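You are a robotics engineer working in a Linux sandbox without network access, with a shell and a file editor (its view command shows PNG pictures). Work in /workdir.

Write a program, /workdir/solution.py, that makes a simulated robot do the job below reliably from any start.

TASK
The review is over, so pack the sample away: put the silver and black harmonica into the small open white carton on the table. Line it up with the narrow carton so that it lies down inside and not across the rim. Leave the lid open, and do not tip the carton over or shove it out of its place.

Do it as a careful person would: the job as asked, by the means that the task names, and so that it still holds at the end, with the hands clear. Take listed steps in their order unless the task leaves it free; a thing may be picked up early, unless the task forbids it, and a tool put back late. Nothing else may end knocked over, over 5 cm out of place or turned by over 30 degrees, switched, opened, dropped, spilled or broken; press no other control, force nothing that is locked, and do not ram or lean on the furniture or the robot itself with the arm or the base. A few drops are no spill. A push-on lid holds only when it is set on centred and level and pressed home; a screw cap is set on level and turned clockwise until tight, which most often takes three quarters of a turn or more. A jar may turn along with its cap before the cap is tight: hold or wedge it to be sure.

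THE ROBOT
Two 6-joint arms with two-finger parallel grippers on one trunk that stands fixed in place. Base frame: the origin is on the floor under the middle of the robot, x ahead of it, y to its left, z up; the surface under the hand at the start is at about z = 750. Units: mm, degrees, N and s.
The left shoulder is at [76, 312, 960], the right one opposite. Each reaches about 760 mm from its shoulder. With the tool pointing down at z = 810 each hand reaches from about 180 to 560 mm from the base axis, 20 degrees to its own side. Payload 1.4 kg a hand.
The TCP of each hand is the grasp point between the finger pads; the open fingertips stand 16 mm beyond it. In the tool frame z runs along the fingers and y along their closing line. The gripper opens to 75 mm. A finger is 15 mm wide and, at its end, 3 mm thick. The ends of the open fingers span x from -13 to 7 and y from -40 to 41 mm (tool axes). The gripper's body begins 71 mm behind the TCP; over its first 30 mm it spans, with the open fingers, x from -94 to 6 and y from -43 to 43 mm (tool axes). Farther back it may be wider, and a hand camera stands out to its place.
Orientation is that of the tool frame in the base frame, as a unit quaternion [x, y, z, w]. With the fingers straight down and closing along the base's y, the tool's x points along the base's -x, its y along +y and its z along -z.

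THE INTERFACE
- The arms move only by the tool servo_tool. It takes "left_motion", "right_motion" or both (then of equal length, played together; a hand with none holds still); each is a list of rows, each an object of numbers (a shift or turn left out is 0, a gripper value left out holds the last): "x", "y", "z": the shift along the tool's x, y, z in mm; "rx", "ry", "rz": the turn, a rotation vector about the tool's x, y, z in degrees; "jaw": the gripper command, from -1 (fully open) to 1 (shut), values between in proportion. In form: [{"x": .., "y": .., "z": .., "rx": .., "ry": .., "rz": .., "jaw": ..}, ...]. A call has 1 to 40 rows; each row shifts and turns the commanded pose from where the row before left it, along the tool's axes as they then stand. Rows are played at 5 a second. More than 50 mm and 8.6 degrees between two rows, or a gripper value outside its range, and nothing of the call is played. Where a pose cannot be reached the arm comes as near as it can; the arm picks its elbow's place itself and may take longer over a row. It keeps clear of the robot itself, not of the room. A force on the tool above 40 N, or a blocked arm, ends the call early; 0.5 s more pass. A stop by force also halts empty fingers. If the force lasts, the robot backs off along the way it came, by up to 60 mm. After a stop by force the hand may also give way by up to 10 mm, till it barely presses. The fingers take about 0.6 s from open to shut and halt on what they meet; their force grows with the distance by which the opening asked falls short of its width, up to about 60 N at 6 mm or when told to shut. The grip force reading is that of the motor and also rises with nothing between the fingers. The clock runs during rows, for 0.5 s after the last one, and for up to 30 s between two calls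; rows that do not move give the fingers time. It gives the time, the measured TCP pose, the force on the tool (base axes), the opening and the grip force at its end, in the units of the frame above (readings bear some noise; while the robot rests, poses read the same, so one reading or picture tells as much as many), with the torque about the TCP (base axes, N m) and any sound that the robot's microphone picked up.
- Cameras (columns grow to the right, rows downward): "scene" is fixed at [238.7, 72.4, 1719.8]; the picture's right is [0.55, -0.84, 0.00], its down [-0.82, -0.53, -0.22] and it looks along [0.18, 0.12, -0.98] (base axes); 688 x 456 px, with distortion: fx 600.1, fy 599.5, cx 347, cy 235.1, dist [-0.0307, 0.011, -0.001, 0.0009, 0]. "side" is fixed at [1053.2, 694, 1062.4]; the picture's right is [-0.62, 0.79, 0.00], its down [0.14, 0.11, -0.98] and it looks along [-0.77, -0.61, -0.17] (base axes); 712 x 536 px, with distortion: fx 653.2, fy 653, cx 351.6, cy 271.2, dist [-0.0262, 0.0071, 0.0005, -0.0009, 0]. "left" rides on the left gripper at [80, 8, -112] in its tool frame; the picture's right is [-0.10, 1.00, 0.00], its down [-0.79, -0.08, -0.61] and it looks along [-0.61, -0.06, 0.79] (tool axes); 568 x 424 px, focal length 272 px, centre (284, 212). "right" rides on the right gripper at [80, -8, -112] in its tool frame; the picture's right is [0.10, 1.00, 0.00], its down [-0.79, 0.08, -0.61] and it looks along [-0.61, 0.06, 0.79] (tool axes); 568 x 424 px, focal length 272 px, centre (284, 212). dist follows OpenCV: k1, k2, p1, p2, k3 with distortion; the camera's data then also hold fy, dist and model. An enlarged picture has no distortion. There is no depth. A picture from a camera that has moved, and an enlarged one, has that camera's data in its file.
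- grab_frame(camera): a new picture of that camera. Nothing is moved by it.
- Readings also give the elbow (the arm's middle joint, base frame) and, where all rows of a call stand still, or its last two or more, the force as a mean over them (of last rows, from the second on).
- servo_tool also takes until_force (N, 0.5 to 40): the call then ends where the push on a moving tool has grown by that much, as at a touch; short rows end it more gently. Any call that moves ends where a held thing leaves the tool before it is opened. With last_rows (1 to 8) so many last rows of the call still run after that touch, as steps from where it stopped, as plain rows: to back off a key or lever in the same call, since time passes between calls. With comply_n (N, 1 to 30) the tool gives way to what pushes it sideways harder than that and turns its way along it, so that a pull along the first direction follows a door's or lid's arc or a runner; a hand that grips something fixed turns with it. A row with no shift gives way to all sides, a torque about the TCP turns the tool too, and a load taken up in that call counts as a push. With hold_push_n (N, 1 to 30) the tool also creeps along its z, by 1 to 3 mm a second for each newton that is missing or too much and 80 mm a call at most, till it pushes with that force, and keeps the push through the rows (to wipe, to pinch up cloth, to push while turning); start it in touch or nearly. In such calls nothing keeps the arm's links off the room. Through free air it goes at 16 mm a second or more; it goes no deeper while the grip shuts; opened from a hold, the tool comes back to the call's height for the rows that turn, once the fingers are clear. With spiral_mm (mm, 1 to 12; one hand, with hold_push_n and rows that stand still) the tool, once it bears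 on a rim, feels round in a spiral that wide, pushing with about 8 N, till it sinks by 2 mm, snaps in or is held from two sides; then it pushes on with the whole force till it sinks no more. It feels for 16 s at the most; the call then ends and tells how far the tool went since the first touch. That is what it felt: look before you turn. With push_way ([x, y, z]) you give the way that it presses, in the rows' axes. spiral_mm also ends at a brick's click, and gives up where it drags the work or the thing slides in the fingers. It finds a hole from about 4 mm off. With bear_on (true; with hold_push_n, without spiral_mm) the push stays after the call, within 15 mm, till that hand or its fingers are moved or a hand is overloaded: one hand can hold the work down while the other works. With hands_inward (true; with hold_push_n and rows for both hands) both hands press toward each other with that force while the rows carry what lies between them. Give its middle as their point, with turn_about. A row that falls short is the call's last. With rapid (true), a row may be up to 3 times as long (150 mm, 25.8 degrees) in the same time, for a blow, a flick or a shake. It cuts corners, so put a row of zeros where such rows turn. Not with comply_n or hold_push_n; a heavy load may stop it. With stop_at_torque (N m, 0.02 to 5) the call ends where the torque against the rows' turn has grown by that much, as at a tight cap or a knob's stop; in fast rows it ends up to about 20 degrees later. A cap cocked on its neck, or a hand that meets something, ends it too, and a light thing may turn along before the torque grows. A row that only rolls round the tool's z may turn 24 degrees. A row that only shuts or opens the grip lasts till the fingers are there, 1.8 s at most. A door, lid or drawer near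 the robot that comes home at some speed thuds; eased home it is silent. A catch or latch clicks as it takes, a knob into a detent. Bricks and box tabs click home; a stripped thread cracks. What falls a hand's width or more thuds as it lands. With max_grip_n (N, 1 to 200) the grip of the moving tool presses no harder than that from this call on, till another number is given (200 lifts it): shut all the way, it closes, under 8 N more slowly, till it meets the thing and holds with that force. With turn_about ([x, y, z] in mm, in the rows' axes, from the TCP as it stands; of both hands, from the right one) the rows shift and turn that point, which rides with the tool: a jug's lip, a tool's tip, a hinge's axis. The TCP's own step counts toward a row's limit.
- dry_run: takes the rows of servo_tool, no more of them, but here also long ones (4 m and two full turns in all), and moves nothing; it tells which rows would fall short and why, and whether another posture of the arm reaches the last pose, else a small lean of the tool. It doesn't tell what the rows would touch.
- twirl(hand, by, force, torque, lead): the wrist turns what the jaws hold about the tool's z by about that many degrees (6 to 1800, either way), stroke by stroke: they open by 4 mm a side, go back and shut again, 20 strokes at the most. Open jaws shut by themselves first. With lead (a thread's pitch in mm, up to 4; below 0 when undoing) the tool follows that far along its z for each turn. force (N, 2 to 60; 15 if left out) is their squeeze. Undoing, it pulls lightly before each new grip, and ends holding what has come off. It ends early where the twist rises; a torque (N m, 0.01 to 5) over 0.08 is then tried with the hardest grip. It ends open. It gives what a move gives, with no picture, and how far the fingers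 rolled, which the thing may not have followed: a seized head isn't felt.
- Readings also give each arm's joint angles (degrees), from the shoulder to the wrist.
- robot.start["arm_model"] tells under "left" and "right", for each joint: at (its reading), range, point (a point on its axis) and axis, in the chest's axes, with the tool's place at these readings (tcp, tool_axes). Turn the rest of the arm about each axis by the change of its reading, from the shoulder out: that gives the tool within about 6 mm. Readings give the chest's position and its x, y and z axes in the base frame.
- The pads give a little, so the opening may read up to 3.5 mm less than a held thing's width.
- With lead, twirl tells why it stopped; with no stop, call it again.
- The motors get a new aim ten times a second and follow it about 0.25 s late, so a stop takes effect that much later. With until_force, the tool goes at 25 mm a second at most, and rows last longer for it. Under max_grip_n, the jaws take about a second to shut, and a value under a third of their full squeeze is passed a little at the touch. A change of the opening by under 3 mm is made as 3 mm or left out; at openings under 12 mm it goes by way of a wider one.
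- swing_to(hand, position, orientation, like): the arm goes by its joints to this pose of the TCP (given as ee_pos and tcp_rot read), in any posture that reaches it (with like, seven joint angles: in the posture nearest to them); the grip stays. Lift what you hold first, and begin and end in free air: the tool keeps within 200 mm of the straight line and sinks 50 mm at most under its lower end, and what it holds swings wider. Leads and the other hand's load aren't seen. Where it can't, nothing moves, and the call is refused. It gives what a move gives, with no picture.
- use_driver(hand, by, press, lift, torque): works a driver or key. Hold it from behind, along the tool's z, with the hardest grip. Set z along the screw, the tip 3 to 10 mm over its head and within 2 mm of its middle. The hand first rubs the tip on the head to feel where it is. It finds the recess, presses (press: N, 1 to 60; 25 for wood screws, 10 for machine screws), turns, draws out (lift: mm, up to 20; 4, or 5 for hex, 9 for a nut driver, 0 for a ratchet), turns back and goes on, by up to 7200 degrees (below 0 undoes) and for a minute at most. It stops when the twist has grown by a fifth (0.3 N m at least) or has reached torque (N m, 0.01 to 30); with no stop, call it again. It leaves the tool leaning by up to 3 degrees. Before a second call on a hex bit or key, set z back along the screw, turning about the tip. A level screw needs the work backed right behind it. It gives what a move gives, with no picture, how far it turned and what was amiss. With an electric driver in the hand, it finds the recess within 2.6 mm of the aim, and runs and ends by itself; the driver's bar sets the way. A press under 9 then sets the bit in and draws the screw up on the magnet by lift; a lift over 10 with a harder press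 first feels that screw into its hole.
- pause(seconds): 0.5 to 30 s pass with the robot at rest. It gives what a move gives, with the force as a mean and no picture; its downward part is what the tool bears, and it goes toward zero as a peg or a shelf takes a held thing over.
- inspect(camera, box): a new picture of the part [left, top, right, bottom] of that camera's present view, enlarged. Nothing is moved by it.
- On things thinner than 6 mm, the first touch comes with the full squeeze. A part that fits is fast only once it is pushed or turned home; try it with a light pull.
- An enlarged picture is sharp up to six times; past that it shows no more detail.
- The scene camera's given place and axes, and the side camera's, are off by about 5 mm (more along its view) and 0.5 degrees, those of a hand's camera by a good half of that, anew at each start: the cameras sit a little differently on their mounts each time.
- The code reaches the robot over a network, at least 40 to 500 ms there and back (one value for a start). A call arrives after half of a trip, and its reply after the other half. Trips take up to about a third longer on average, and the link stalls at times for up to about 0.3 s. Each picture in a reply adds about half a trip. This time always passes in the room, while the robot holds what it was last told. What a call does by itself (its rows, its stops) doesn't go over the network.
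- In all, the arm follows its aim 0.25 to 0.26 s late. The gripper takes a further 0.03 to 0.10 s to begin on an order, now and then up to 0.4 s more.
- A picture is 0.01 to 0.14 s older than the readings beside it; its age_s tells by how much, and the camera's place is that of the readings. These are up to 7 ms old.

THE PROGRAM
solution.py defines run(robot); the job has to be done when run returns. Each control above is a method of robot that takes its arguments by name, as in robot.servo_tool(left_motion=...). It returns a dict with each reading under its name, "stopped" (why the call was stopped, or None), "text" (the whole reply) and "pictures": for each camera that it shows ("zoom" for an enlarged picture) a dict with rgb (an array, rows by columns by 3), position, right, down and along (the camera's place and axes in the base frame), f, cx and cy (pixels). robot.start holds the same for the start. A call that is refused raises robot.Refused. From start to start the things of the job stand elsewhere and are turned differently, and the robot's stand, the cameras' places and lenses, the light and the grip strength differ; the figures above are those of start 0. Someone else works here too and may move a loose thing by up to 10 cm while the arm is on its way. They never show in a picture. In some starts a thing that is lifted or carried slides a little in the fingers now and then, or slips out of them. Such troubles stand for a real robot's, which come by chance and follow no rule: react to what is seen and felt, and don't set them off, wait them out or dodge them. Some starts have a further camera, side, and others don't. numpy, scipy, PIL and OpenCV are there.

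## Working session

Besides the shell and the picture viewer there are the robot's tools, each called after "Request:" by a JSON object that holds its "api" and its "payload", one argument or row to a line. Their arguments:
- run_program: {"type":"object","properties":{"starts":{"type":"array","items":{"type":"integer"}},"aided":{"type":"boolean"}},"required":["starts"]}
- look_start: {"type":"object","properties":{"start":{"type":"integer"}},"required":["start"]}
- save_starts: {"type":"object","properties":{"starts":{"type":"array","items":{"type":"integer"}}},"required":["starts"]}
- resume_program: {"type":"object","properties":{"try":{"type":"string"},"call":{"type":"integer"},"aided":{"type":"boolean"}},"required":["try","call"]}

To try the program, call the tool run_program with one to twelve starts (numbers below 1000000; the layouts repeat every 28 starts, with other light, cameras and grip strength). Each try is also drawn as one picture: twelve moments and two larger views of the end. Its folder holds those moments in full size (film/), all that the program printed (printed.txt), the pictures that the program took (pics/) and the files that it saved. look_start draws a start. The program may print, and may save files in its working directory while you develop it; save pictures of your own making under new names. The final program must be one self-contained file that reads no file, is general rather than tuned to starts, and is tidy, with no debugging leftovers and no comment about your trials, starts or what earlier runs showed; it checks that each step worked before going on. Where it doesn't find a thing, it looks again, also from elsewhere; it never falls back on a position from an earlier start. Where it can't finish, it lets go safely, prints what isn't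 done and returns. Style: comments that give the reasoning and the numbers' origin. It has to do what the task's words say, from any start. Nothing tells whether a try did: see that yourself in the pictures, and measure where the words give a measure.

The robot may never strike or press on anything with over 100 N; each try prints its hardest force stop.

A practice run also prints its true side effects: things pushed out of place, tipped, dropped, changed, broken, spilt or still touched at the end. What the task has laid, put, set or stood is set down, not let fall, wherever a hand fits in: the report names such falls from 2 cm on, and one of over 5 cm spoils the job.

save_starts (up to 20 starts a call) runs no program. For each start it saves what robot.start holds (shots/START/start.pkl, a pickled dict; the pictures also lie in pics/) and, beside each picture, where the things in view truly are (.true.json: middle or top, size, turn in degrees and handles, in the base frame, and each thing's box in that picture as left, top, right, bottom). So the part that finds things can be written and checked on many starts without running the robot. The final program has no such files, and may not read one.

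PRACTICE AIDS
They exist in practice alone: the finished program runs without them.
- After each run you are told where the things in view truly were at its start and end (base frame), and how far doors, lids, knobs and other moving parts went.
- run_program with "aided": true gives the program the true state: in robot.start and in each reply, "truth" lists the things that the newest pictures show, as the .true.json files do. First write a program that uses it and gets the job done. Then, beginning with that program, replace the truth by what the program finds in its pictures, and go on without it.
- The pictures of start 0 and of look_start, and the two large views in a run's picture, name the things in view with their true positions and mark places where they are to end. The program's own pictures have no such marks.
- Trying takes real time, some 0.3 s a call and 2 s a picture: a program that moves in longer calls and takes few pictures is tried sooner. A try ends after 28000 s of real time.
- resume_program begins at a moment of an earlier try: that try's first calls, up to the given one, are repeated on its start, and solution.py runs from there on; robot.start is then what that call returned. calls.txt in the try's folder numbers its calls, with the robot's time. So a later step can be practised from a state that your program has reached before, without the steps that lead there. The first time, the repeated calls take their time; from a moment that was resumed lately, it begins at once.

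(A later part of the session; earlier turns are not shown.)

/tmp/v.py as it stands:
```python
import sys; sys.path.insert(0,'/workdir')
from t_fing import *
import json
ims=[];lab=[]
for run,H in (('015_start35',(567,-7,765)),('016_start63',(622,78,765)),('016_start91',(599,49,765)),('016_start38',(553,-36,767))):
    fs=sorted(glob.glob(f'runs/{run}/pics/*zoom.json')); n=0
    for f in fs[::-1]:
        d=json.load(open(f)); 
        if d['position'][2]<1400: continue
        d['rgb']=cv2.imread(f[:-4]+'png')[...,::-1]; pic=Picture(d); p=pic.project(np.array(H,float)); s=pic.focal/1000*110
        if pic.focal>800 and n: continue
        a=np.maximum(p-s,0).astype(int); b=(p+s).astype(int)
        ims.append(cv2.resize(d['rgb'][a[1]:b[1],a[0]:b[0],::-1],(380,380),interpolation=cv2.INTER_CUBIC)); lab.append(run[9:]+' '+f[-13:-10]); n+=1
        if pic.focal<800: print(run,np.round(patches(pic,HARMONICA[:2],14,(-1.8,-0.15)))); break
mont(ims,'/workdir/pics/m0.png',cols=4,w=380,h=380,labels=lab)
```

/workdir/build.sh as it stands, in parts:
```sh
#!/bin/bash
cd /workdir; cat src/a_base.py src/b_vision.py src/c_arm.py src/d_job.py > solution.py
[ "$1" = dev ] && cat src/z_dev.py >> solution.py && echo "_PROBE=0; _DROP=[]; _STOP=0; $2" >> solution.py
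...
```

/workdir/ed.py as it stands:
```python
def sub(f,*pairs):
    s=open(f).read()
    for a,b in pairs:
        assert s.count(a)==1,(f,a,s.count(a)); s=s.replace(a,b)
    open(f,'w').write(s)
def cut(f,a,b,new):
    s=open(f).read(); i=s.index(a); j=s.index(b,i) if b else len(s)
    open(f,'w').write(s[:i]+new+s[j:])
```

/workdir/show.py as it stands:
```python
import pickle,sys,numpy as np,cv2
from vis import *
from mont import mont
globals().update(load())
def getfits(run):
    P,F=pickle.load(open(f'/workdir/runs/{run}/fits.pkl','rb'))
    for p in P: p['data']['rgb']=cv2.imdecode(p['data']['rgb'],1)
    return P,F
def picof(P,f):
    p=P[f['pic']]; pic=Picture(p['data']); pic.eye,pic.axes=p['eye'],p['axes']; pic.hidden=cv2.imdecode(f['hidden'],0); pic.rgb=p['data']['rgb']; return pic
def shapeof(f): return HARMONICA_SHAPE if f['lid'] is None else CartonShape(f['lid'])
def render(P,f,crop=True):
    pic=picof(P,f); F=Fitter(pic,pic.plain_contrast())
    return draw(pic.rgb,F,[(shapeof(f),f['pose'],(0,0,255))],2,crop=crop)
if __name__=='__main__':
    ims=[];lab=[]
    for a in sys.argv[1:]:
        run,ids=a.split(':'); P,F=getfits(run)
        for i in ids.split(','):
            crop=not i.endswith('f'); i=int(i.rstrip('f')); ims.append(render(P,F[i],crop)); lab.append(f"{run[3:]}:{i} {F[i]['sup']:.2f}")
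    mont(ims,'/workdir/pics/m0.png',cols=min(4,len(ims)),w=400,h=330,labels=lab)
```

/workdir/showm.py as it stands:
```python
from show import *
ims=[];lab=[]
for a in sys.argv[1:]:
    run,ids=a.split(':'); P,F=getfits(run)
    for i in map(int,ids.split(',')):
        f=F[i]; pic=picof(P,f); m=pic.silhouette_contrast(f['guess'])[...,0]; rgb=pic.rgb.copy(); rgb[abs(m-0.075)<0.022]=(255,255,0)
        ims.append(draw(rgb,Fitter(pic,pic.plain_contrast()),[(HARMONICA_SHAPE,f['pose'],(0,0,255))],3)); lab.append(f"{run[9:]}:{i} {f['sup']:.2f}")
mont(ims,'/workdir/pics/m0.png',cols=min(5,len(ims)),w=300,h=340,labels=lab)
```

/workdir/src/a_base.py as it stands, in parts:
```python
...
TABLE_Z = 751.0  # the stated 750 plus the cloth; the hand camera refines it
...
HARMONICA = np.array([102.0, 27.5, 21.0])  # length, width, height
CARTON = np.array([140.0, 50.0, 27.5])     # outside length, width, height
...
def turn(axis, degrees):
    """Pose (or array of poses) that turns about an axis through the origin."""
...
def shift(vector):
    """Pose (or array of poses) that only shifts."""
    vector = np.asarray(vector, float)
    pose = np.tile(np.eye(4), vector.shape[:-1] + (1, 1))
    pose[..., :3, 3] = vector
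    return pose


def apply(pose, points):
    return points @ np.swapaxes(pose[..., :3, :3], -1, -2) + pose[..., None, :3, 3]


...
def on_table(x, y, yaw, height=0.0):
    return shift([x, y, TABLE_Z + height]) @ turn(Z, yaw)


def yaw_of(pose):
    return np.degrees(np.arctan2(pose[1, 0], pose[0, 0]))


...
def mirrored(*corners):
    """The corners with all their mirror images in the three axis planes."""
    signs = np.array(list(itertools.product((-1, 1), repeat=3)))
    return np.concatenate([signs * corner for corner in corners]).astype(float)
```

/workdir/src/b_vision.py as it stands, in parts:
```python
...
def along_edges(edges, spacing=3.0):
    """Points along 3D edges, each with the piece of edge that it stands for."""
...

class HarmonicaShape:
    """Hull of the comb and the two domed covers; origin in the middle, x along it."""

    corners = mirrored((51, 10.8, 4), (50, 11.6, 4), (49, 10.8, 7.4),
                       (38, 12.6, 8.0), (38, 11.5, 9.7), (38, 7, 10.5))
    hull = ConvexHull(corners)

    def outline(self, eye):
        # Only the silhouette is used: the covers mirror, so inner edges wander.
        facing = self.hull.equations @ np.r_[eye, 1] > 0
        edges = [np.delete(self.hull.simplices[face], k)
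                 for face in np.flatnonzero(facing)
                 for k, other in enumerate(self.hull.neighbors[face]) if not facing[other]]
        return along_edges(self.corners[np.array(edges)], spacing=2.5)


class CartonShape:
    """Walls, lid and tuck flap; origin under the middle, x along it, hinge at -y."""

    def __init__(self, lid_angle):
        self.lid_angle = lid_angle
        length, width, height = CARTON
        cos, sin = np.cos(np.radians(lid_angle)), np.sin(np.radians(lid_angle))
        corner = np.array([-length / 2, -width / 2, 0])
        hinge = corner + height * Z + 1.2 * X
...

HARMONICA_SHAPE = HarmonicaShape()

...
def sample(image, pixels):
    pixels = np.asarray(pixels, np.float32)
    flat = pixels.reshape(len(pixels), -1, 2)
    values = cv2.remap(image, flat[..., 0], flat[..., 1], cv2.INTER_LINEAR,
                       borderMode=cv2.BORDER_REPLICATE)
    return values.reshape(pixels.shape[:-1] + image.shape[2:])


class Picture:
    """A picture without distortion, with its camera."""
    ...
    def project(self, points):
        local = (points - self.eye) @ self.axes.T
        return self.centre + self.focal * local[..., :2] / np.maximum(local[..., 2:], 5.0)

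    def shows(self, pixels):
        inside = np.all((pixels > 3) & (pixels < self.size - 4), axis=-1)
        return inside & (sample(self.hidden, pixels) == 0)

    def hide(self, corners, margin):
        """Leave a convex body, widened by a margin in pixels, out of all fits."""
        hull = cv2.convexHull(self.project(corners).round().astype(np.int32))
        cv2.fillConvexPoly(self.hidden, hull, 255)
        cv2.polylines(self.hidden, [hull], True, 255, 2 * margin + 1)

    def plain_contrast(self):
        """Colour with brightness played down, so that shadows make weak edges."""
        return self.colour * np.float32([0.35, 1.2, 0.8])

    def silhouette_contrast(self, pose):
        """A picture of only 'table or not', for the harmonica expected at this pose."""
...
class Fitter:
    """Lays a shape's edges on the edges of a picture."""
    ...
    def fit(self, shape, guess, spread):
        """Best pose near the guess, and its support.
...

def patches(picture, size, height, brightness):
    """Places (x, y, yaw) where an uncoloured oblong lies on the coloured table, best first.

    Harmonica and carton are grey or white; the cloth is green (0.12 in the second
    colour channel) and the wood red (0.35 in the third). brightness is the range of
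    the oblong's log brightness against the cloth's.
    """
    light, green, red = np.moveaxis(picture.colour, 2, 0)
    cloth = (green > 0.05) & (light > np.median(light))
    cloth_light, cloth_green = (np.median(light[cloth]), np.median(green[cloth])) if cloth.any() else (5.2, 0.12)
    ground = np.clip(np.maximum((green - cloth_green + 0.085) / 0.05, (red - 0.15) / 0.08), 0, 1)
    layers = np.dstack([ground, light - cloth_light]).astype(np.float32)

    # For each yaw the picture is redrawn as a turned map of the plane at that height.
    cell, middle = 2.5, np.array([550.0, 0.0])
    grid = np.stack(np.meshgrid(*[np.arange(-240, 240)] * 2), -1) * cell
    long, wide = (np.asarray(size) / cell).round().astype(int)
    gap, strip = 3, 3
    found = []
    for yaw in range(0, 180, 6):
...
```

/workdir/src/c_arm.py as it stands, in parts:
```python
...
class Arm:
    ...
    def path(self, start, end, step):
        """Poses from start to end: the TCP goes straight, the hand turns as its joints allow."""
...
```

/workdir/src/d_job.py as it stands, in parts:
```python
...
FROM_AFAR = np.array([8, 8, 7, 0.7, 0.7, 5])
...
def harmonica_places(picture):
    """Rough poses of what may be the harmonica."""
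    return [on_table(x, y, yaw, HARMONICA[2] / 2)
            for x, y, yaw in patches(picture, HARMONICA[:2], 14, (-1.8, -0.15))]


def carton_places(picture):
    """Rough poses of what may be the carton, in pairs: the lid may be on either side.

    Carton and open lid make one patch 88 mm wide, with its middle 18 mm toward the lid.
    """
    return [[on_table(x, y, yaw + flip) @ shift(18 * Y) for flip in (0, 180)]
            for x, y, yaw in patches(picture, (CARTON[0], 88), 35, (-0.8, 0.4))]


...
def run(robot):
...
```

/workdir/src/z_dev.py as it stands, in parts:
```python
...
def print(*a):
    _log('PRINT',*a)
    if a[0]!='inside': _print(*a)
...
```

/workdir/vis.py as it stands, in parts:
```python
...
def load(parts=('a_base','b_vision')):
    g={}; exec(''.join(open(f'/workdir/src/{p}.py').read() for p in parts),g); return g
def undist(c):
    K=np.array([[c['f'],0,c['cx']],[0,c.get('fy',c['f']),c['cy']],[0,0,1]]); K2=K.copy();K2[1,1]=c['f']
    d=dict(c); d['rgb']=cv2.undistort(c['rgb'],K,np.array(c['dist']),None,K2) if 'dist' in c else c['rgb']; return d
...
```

View /workdir/pics/m0.png

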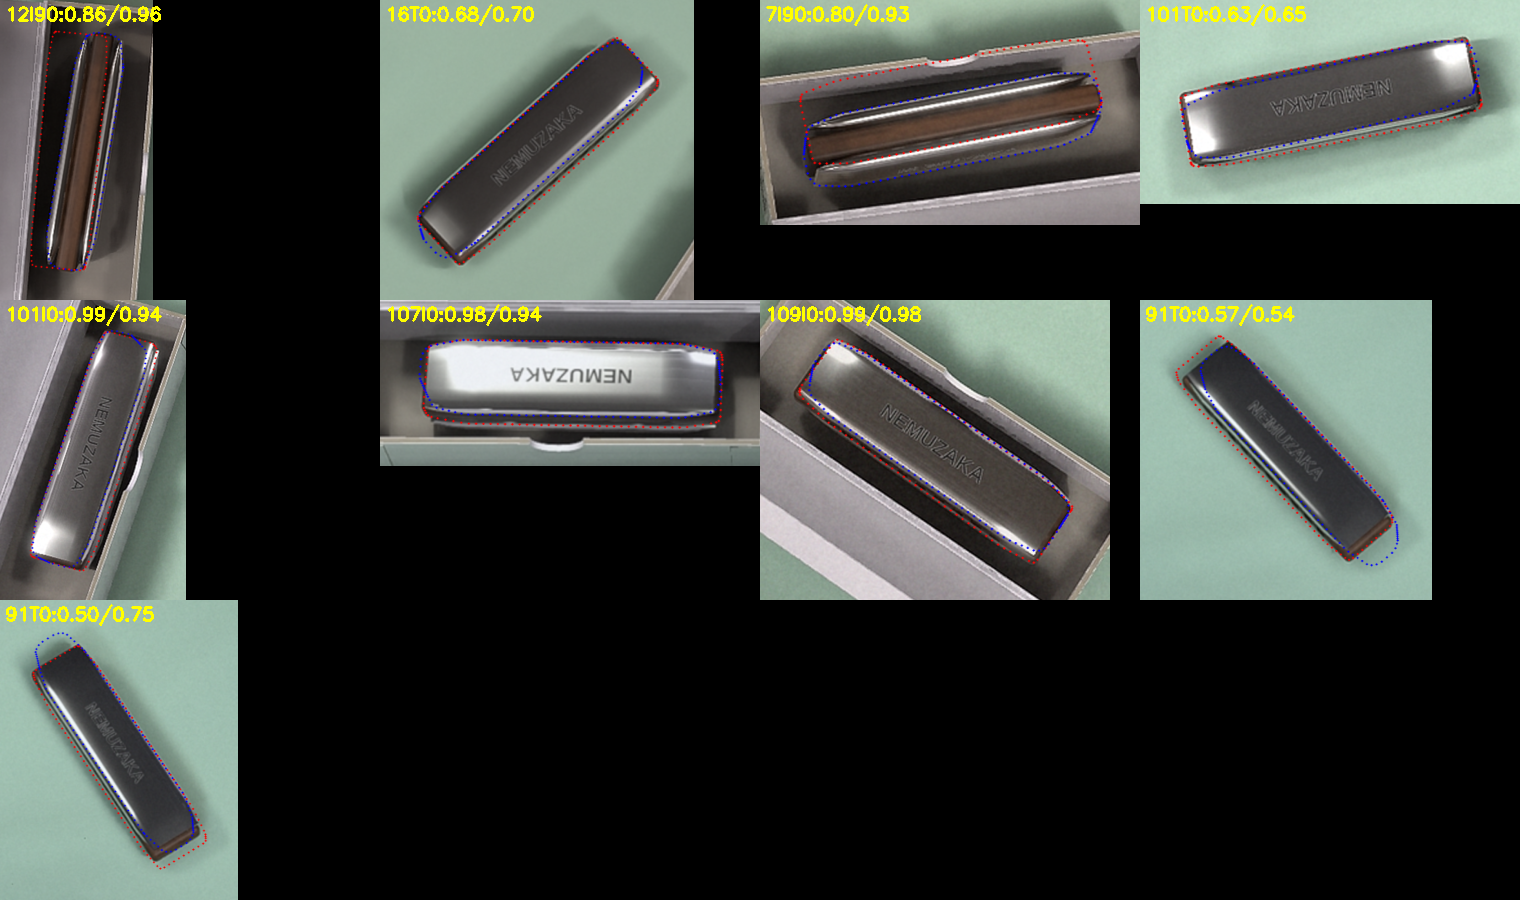

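```bash
cd /workdir; sed -i 's/        if pic.focal>800 and n: continue/        if (pic.focal>800 and n) or (p<40).any() or (p>pic.size-40).any(): continue/' /tmp/v.py; python3 /tmp/v.py && echo ok
```

```text
015_start35 [[ 597. -107.   72.]
 [ 492.  -57.   78.]
 [ 388. -681.   18.]
 [ 488. -602.   96.]]
016_start63 [[ 598. -113.   72.]
 [ 493.  -63.   72.]
 [ 724. -334.  168.]
 [ 682. -350.   54.]]
016_start91 [[ 498.  -43.   66.]
 [ 591. -106.   66.]
 [ 704. -316.    6.]
 [ 669. -346.   72.]]
016_start38 [[ 608.  -89.   78.]
 [ 504.  -36.   78.]
 [ 709. -318.    6.]
 [ 814. -608.   78.]]
ok
```

View /workdir/pics/m0.png

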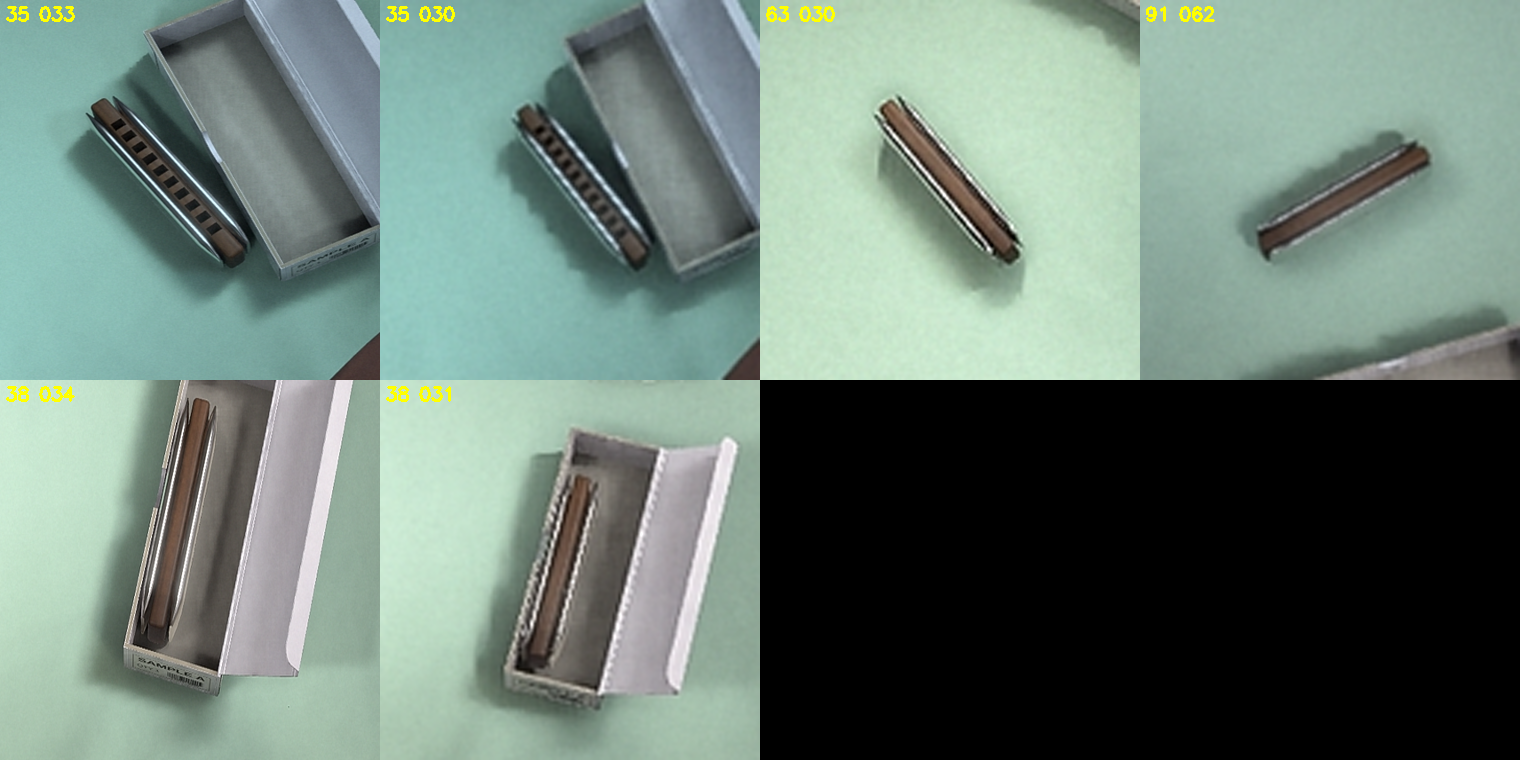

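```bash
cd /workdir; cat > t_ver.py <<'E'
from t_fing import *
from multiprocessing import Pool
def go(run):
    P,F=getfits(run); out=[]; done=[]
    for f in F:
        if f['who']!='find_harmonica' or not f['truth']: continue
        pic=picof(P,f); key=np.r_[f['guess'][:2,3],pic.eye]
        if any(abs(key-k).max()<4 for k in done): continue
        done.append(key)
        T={t['name']:t for t in f['truth']}
        true='harmonica' in T and np.hypot(*(np.array(T['harmonica']['centre'])-f['pose'][:3,3])[:2])<30
        Fp=Fitter(pic,pic.plain_contrast()); Fs=Fitter(pic,pic.silhouette_contrast(f['guess']))
        p,s=Fp.fit(HARMONICA_SHAPE,f['guess'],f['spread'])
        both=Fitter(pic,np.dstack([pic.plain_contrast(),pic.silhouette_contrast(f['guess'])])); pb,sb=both.fit(HARMONICA_SHAPE,f['guess'],f['spread'])
        out.append((run[9:],'scene' if pic.eye[2]>1400 else 'side' if pic.eye[0]>800 else 'hand',bool(true),f['sup'],s,sb,*f['pose'][:2,3]))
    return out
runs=sorted(os.path.basename(d) for d in glob.glob('runs/01[0-9]_start*'))
with Pool(2) as p: R=sum(p.map(go,runs),[])
np.set_printoptions(precision=2)
for cam in('scene','side','hand'):
    for t in(True,False):
        v=np.array([r[3:6] for r in R if r[1]==cam and r[2]==t])
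        if len(v): print(cam,t,len(v)); print(np.percentile(v,(0,10,50,90,100),axis=0).T)
for r in R:
    if not r[2] and r[3]+r[4]>1.2: print(r[:2],np.array(r[3:]))
E
OMP_NUM_THREADS=1 python3 t_ver.py
```

```text
scene True 35
[[0.57 0.66 0.88 0.98 0.99]
 [0.93 0.98 1.   1.   1.  ]
 [0.92 0.99 1.   1.   1.  ]]
scene False 28
[[0.04 0.12 0.26 0.4  0.46]
 [0.15 0.34 0.44 0.56 0.64]
 [0.2  0.34 0.43 0.56 0.65]]
side False 6
[[0.11 0.14 0.21 0.25 0.28]
 [0.38 0.4  0.49 0.66 0.74]
 [0.43 0.43 0.51 0.67 0.73]]
hand False 48
[[0.   0.01 0.24 0.6  0.71]
 [0.08 0.12 0.48 0.76 0.82]
 [0.08 0.13 0.49 0.81 0.87]]
('5', 'hand') [   0.49    0.76    0.75  840.01 -405.65]
('5', 'hand') [   0.71    0.73    0.8   830.08 -655.66]
('5', 'hand') [   0.49    0.76    0.76  819.47 -410.21]
('5', 'hand') [   0.66    0.73    0.76  637.91 -125.35]
('5', 'hand') [   0.48    0.82    0.82  824.49 -409.44]
('5', 'hand') [   0.71    0.8     0.87  828.27 -657.91]
('107', 'hand') [   0.6     0.66    0.78  864.62 -465.4 ]
('107', 'hand') [   0.7     0.66    0.77  875.78 -474.11]
('107', 'hand') [   0.62    0.66    0.83  880.68 -475.11]
('107', 'hand') [   0.58    0.69    0.86  867.91 -466.1 ]
```

```bash
cd /workdir; python3 - <<'E'
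from ed import *
cut('src/b_vision.py','class HarmonicaShape:','class CartonShape:','''class HarmonicaShape:
    """Hull of the comb and the two domed covers; origin in the middle, x along it."""

    def __init__(self, on_edge):
        corners = mirrored((51, 10.8, 4), (50, 11.6, 4), (49, 10.8, 7.4),
                           (38, 12.6, 8.0), (38, 11.5, 9.7), (38, 7, 10.5))
        self.corners = corners[:, [0, 2, 1]] if on_edge else corners
        self.height = HARMONICA[1 if on_edge else 2]
        self.hull = ConvexHull(self.corners)
        # The covers mirror, so their inner edges wander. On edge, the comb shows between them.
        self.comb = [np.array([(-50, y, 12.0), (50, y, 12.0)]) for y in (-4, 4) if on_edge]

    def outline(self, eye):
        facing = self.hull.equations @ np.r_[eye, 1] > 0
        silhouette = [self.corners[np.delete(self.hull.simplices[face], k)]
                      for face in np.flatnonzero(facing)
                      for k, other in enumerate(self.hull.neighbors[face]) if not facing[other]]
        return along_edges(silhouette + self.comb, spacing=2.5)


''')
sub('src/b_vision.py',("HARMONICA_SHAPE = HarmonicaShape()","LYING, STANDING = HarmonicaShape(on_edge=False), HarmonicaShape(on_edge=True)"),
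("""    ground = np.clip(np.maximum((green - cloth_green + 0.085) / 0.05, (red - 0.15) / 0.08), 0, 1)
""","""    # The harmonica's comb is red too, but only 8 mm wide.
    width = 2 * round(8 * picture.focal / (picture.eye[2] - TABLE_Z)) + 1
    wood = cv2.morphologyEx(red, cv2.MORPH_OPEN, np.ones((width, width)))
    ground = np.clip(np.maximum((green - cloth_green + 0.085) / 0.05, (wood - 0.15) / 0.08), 0, 1)
"""))
import re
for f in ('src/d_job.py','show.py','showm.py'):
    s=open(f).read().replace('HARMONICA_SHAPE','LYING'); open(f,'w').write(s)
E
cat > t_edge.py <<'E'
from t_fing import *
import json
np.set_printoptions(precision=2)
def redness(pic,pose):
    x,y=np.meshgrid(np.arange(-45,46,2),np.arange(-8,9))
    c=sample(pic.colour,pic.project(apply(pose,np.stack([x,y,0*x+12.],-1))))
    m=(c[...,2]-c[...,1]).mean(axis=1)
    return m.max(), m.max()-m.min()
V={}
for run in sorted(os.path.basename(d) for d in glob.glob('runs/01[123456]_start*')):
    P,F=getfits(run); n=0
    for f in [f for f in F if f['who'] in('find_harmonica','harmonica_inside') and f['truth']]:
        T={t['name']:t for t in f['truth']}
        if 'harmonica' not in T or np.hypot(*(np.array(T['harmonica']['centre'])-f['guess'][:3,3])[:2])>30: continue
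        pic=picof(P,f)
        if pic.eye[2]<1400: continue
        a=Fitter(pic,pic.plain_contrast()).fit(LYING,f['guess'],f['spread'])
        V.setdefault(T['harmonica']['tilt']==90,[]).append(redness(pic,a[0])); n+=1
        if n>1: break
print(np.percentile(V[False],(0,50,90,100),axis=0).T); print(np.array(V[True]))
for run,H in (('015_start35',(567,-7,765)),('016_start63',(622,78,765)),('016_start91',(599,49,765))):
    for f in sorted(glob.glob(f'runs/{run}/pics/*zoom.json'))[::-1]:
        d=json.load(open(f))
        if d['position'][2]<1400 or d['f']>800: continue
        d['rgb']=cv2.imread(f[:-4]+'png')[...,::-1]; pic=Picture(d)
        g=harmonica_places(pic); print(run,[np.round(p[:2,3]) for p in g])
        Fi=Fitter(pic,pic.plain_contrast()); a=Fi.fit(LYING,g[0],FROM_AFAR); b=Fi.fit(STANDING,shift(3*Z)@g[0],FROM_AFAR); print(a[1],b[1],np.array(redness(pic,a[0])),b[0][:3,3],yaw_of(b[0])); break
E
python3 t_edge.py; cat t_scene.py
```

```text
[[-0.12  0.05  0.1   0.12]
 [ 0.01  0.02  0.04  0.06]]
[[0.29 0.2 ]
 [0.26 0.22]]
015_start35 [array([ 597., -107.]), array([804.,  38.]), array([492., -57.]), array([567., -16.])]
0.47542423369618714 0.5364281325657966 [-0.1   0.02] [ 598.83 -110.08  765.43] 72.0575921573003
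016_start63 [array([ 598., -113.]), array([493., -63.]), array([ 724., -334.]), array([ 475., -481.])]
0.523609800297816 0.5511349417223048 [0.05 0.01] [ 602.68 -112.47  765.14] 71.58698915744496
016_start91 [array([498., -43.]), array([ 591., -106.]), array([600.,  43.]), array([ 710., -315.])]
0.4507149122324742 0.34167758781570245 [-0.    0.01] [489.06 -35.25 764.78] 66.47953480373742
import pickle,json,time,numpy as np
from vis import *
globals().update(load())
for s in range(40):
    d=pickle.load(open(f'shots/{s}/start.pkl','rb')); T={t['name']:t for t in json.load(open(f'shots/{s}/pics/000_scene.true.json'))['things']}
    p=Picture(undist(d['pictures']['scene'])); t=time.time()
    h=patches(p,HARMONICA[:2],14,(-1.8,-0.15)); c=patches(p,(140,88),35,(-0.8,0.4))
    def rank(l,P,yaw):
        for i,(x,y,a) in enumerate(l):
            if np.hypot(x-P[0],y-P[1])<35: return i,int(x-P[0]),int(y-P[1]),int((a-yaw+90)%180-90)
    print(s,rank(h,T['harmonica']['centre'],-90),len(h),rank(c,np.array(T['carton']['centre'])+[-8,-17,0],-26),len(c),round(time.time()-t,1),end=' | ' if s%2==0 else '\n')
```

```bash
cd /workdir; cat > /tmp/v.py <<'E'
import sys; sys.path.insert(0,'/workdir')
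from t_fing import *
import json
ims=[]
for run,H in (('015_start35',(567,-7,765)),('016_start63',(622,78,765)),('016_start91',(599,49,765))):
    for f in sorted(glob.glob(f'runs/{run}/pics/*zoom.json'))[::-1]:
        d=json.load(open(f))
        if d['position'][2]<1400 or d['f']>800: continue
        d['rgb']=cv2.imread(f[:-4]+'png')[...,::-1]; picture=Picture(d)
        light, green, red = np.moveaxis(picture.colour, 2, 0)
        cloth = (green > 0.05) & (light > np.median(light))
        cloth_green=np.median(green[cloth])
        width = 2 * round(8 * picture.focal / (picture.eye[2] - TABLE_Z)) + 1
        wood = cv2.morphologyEx(red, cv2.MORPH_OPEN, np.ones((width, width)))
        ground = np.clip(np.maximum((green - cloth_green + 0.085) / 0.05, (wood - 0.15) / 0.08), 0, 1)
        print(cloth_green,width, np.median(light[cloth]))
        ims.append(np.vstack([d['rgb'][...,::-1],np.dstack([(ground*255).astype(np.uint8)]*3)])); break
h=min(i.shape[0] for i in ims)
cv2.imwrite('pics/m0.png',np.hstack([cv2.resize(i,(520,int(520*i.shape[0]/i.shape[1])))[:680] if i.shape[0]/i.shape[1]*520>=680 else cv2.resize(i,(520,680)) for i in ims]))
E
python3 /tmp/v.py
```

```text
0.16352138 11 5.077501
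0.12566885 11 5.2551374
0.1231457 11 5.055821
```

View /workdir/pics/m0.png

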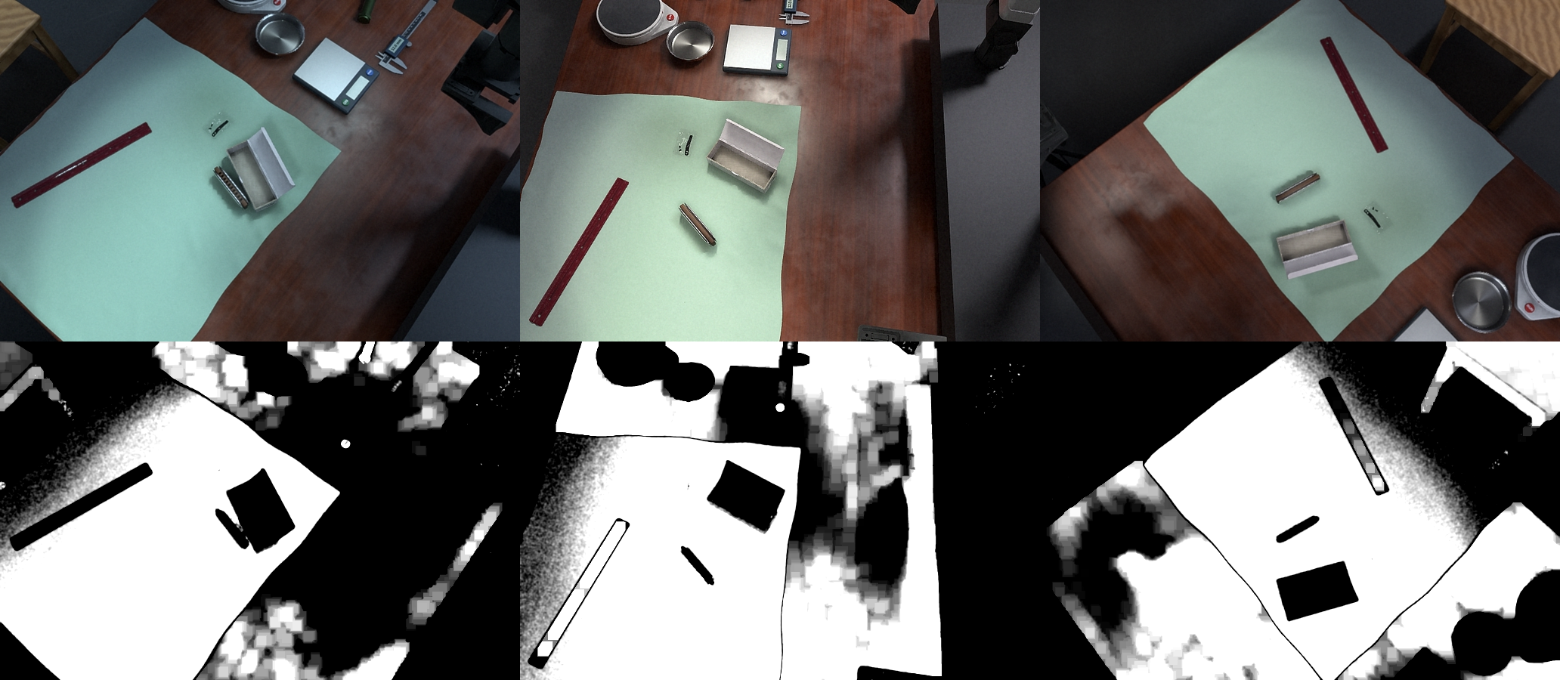

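```bash
cd /workdir; python3 - <<'E'
from ed import *
cut('src/b_vision.py','def patches(',None,'''def patches(picture, size, gap, height, brightness):
    """Places (x, y, yaw) where an uncoloured oblong lies on the coloured table, best first.

    Harmonica and carton are grey or white. Against grey, the cloth is 0.12 greener; against
    the cloth, the wood is 0.3 redder. The oblong covers size and ends within gap of it;
    brightness is the range of its log brightness against the cloth's.
    """
    light, green, _ = np.moveaxis(picture.colour, 2, 0)
    cloth = (green > 0.05) & (light > np.median(light))
    usual = np.median(picture.colour[cloth], axis=0) if cloth.any() else np.float32([5.2, 0.12, 0])
    light, green, red = np.moveaxis(picture.colour - usual, 2, 0)
    # The harmonica's comb is red too, but only 8 mm wide.
    width = 2 * round(8 * picture.focal / (picture.eye[2] - TABLE_Z)) + 1
    wood = cv2.morphologyEx(red, cv2.MORPH_OPEN, np.ones((width, width)))
    ground = np.clip(np.maximum((green + 0.085) / 0.05, (wood - 0.14) / 0.08), 0, 1)
    layers = np.dstack([ground, light])

    # For each yaw the picture is redrawn as a turned map of the plane at that height.
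    cell, middle = 2.5, np.array([550.0, 0.0])
    cells = np.stack(np.meshgrid(*[np.arange(-240, 240)] * 2), -1) * cell
    long, wide, gap = (np.r_[size, gap] / cell).round().astype(int)
    found = []
    for yaw in range(0, 180, 6):
        places = middle + cells @ turn(Z, yaw)[:2, :2].T
        pixels = picture.project(np.dstack([places, np.full(cells.shape[:2], TABLE_Z + height)]))
        plan = sample(layers, pixels)
        inner = cv2.blur(plan, (long, wide))
        flank, end = cv2.blur(plan[..., 0], (long, 3)), cv2.blur(plan[..., 0], (3, wide))
        sides = [np.roll(flank, sign * (wide // 2 + gap), axis=0) for sign in (-1, 1)]
        sides += [np.roll(end, sign * (long // 2 + gap), axis=1) for sign in (-1, 1)]
        # One side may be lost, where the thing lies against another.
        merit = (1 - inner[..., 0]) ** 2 * np.mean(sides, axis=0) ** 2
        merit *= (inner[..., 1] > brightness[0]) & (inner[..., 1] < brightness[1])
        merit *= picture.shows(pixels) & (abs(places[..., 0] - 520) < 270)  # the depth that the arms serve
        peaks = (merit == cv2.dilate(merit, np.ones((15, 15)))) & (merit > 0.2)
        found += [(m, *place, yaw) for m, place in zip(merit[peaks], places[peaks])]
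    kept = []
    for _, x, y, yaw in sorted(found, reverse=True):
        if all(np.hypot(x - other[0], y - other[1]) > 35 for other in kept):
            kept.append((x, y, yaw))
    return kept[:4]
''')
sub('src/d_job.py',("patches(picture, HARMONICA[:2], 14, (-1.8, -0.15))","patches(picture, (97, 17), 12, 14, (-1.8, 0.1))"),
("patches(picture, (CARTON[0], 88), 35, (-0.8, 0.4))","patches(picture, (CARTON[0], 88), 8, 35, (-0.8, 0.4))"))
E
cat > t_scene.py <<'E'
from t_fing import *
import json,pickle
from multiprocessing import Pool
def rank(l,P,yaw):
    for i,p in enumerate(l):
        if np.hypot(*(p[:2,3]-P[:2]))<35: return f"{i}({int(p[0,3]-P[0])},{int(p[1,3]-P[1])},{int((yaw_of(p)-yaw+90)%180-90)})"
    return 'MISS'
def test(p,H,hy,C,cy):
    c=rank([g[0]@shift(-18*Y) for g in carton_places(p)],np.array(C)+[-8,-17,0],cy)
    p.hide(apply(on_table(C[0],C[1],cy),CartonShape(140).points),0)
    return rank(harmonica_places(p),np.array(H),hy)+' '+c[:4]
def shot(s):
    d=pickle.load(open(f'shots/{s}/start.pkl','rb')); T={t['name']:t for t in json.load(open(f'shots/{s}/pics/000_scene.true.json'))['things']}
    return f'{s}:'+test(Picture(undist(d['pictures']['scene'])),T['harmonica']['centre'],-90,T['carton']['centre'],-26)
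with Pool(2) as p: print(' | '.join(p.map(shot,range(40))))
for run,H,y in (('015_start35',(567,-7,765),-14),('016_start63',(622,78,765),-43),('016_start91',(599,49,765),-11),('016_start119',(608,99,761),-8),('016_start66',(573,20,761),-25)):
    for f in sorted(glob.glob(f'runs/{run}/pics/*zoom.json'))[::-1]:
        d=json.load(open(f))
        if d['position'][2]<1400 or d['f']>800: continue
        d['rgb']=cv2.imread(f[:-4]+'png')[...,::-1]; print(run,test(Picture(d),H,y,(550,-53,765),-26)); break
E
OMP_NUM_THREADS=1 python3 t_scene.py
```

```text
0:0(12,-5,0) 0(5, | 1:0(5,-2,0) 0(0, | 2:0(-2,-2,0) 0(-4 | 3:0(-7,-12,0) 0(-7 | 4:0(-2,-5,0) 0(-6 | 5:0(5,-2,0) 0(0, | 6:0(0,12,0) 0(-5 | 7:0(0,-12,0) 0(-1 | 8:0(7,-12,0) 0(5, | 9:0(5,0,0) 0(-3 | 10:0(5,0,0) MISS | 11:0(-2,-10,0) 0(-3 | 12:0(15,-5,0) 0(10 | 13:0(0,4,0) 0(-3 | 14:0(-12,2,0) 0(-1 | 15:0(0,2,0) 0(-3 | 16:0(10,-5,0) 0(8, | 17:0(-10,-7,0) 0(-1 | 18:0(7,-7,0) 0(4, | 19:0(0,-2,0) 0(-1 | 20:0(2,0,0) 0(0, | 21:0(5,-5,0) 0(0, | 22:0(7,2,0) 0(3, | 23:0(-2,-10,0) 0(-1 | 24:0(5,4,0) 0(-1 | 25:0(2,-2,0) 0(1, | 26:0(2,-7,0) 0(0, | 27:0(-5,0,0) 0(-7 | 28:0(0,0,0) 0(-1 | 29:0(0,0,0) 0(-1 | 30:0(7,10,0) 0(2, | 31:0(5,-5,0) 0(5, | 32:0(-5,-2,0) 0(-6 | 33:0(-2,9,0) 0(-8 | 34:0(7,-2,0) 0(1, | 35:0(0,-5,0) 0(-3 | 36:0(2,-7,0) 0(1, | 37:0(-2,2,0) 0(-9 | 38:0(6,1,-12) 0(0, | 39:0(7,2,0) 0(1,
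015_start35 0(0,-6,2) 0(-3
016_start63 0(4,-8,1) 0(3,
016_start91 0(1,-5,-1) 0(0,
016_start119 0(2,0,2) 0(0,
016_start66 0(-1,8,1) 0(-1
```

```bash
cd /workdir; cat > /tmp/v.py <<'E'
import sys; sys.path.insert(0,'/workdir')
from t_fing import *
ims=[]
for s in (10,38):
        d=undist(pickle.load(open(f'shots/{s}/start.pkl','rb'))['pictures']['scene']); picture=Picture(d)
        light, green, _ = np.moveaxis(picture.colour, 2, 0)
        cloth = (green > 0.05) & (light > np.median(light))
        usual = np.median(picture.colour[cloth], axis=0); print(usual,[g[0][:2,3] for g in carton_places(picture)])
        light, green, red = np.moveaxis(picture.colour - usual, 2, 0)
        wood = cv2.morphologyEx(red, cv2.MORPH_OPEN, np.ones((11, 11)))
        ground = np.clip(np.maximum((green + 0.085) / 0.05, (wood - 0.14) / 0.08), 0, 1)
        ims.append(cv2.resize(np.vstack([d['rgb'][...,::-1],np.dstack([(ground*255).astype(np.uint8)]*3)]),(560,760)))
cv2.imwrite('pics/m0.png',np.hstack(ims))
E
python3 /tmp/v.py
```

```text
[ 5.4  0.1 -0. ] [array([ 557., -350.]), array([ 494.5, -342.5]), array([ 562.3, -298.5]), array([532.7, 275.9])]
[ 5.4  0.1 -0. ] [array([534.3, -78.4]), array([ 554.5, -334.8]), array([ 705.6, -370.4]), array([557.6, 182.4])]
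```

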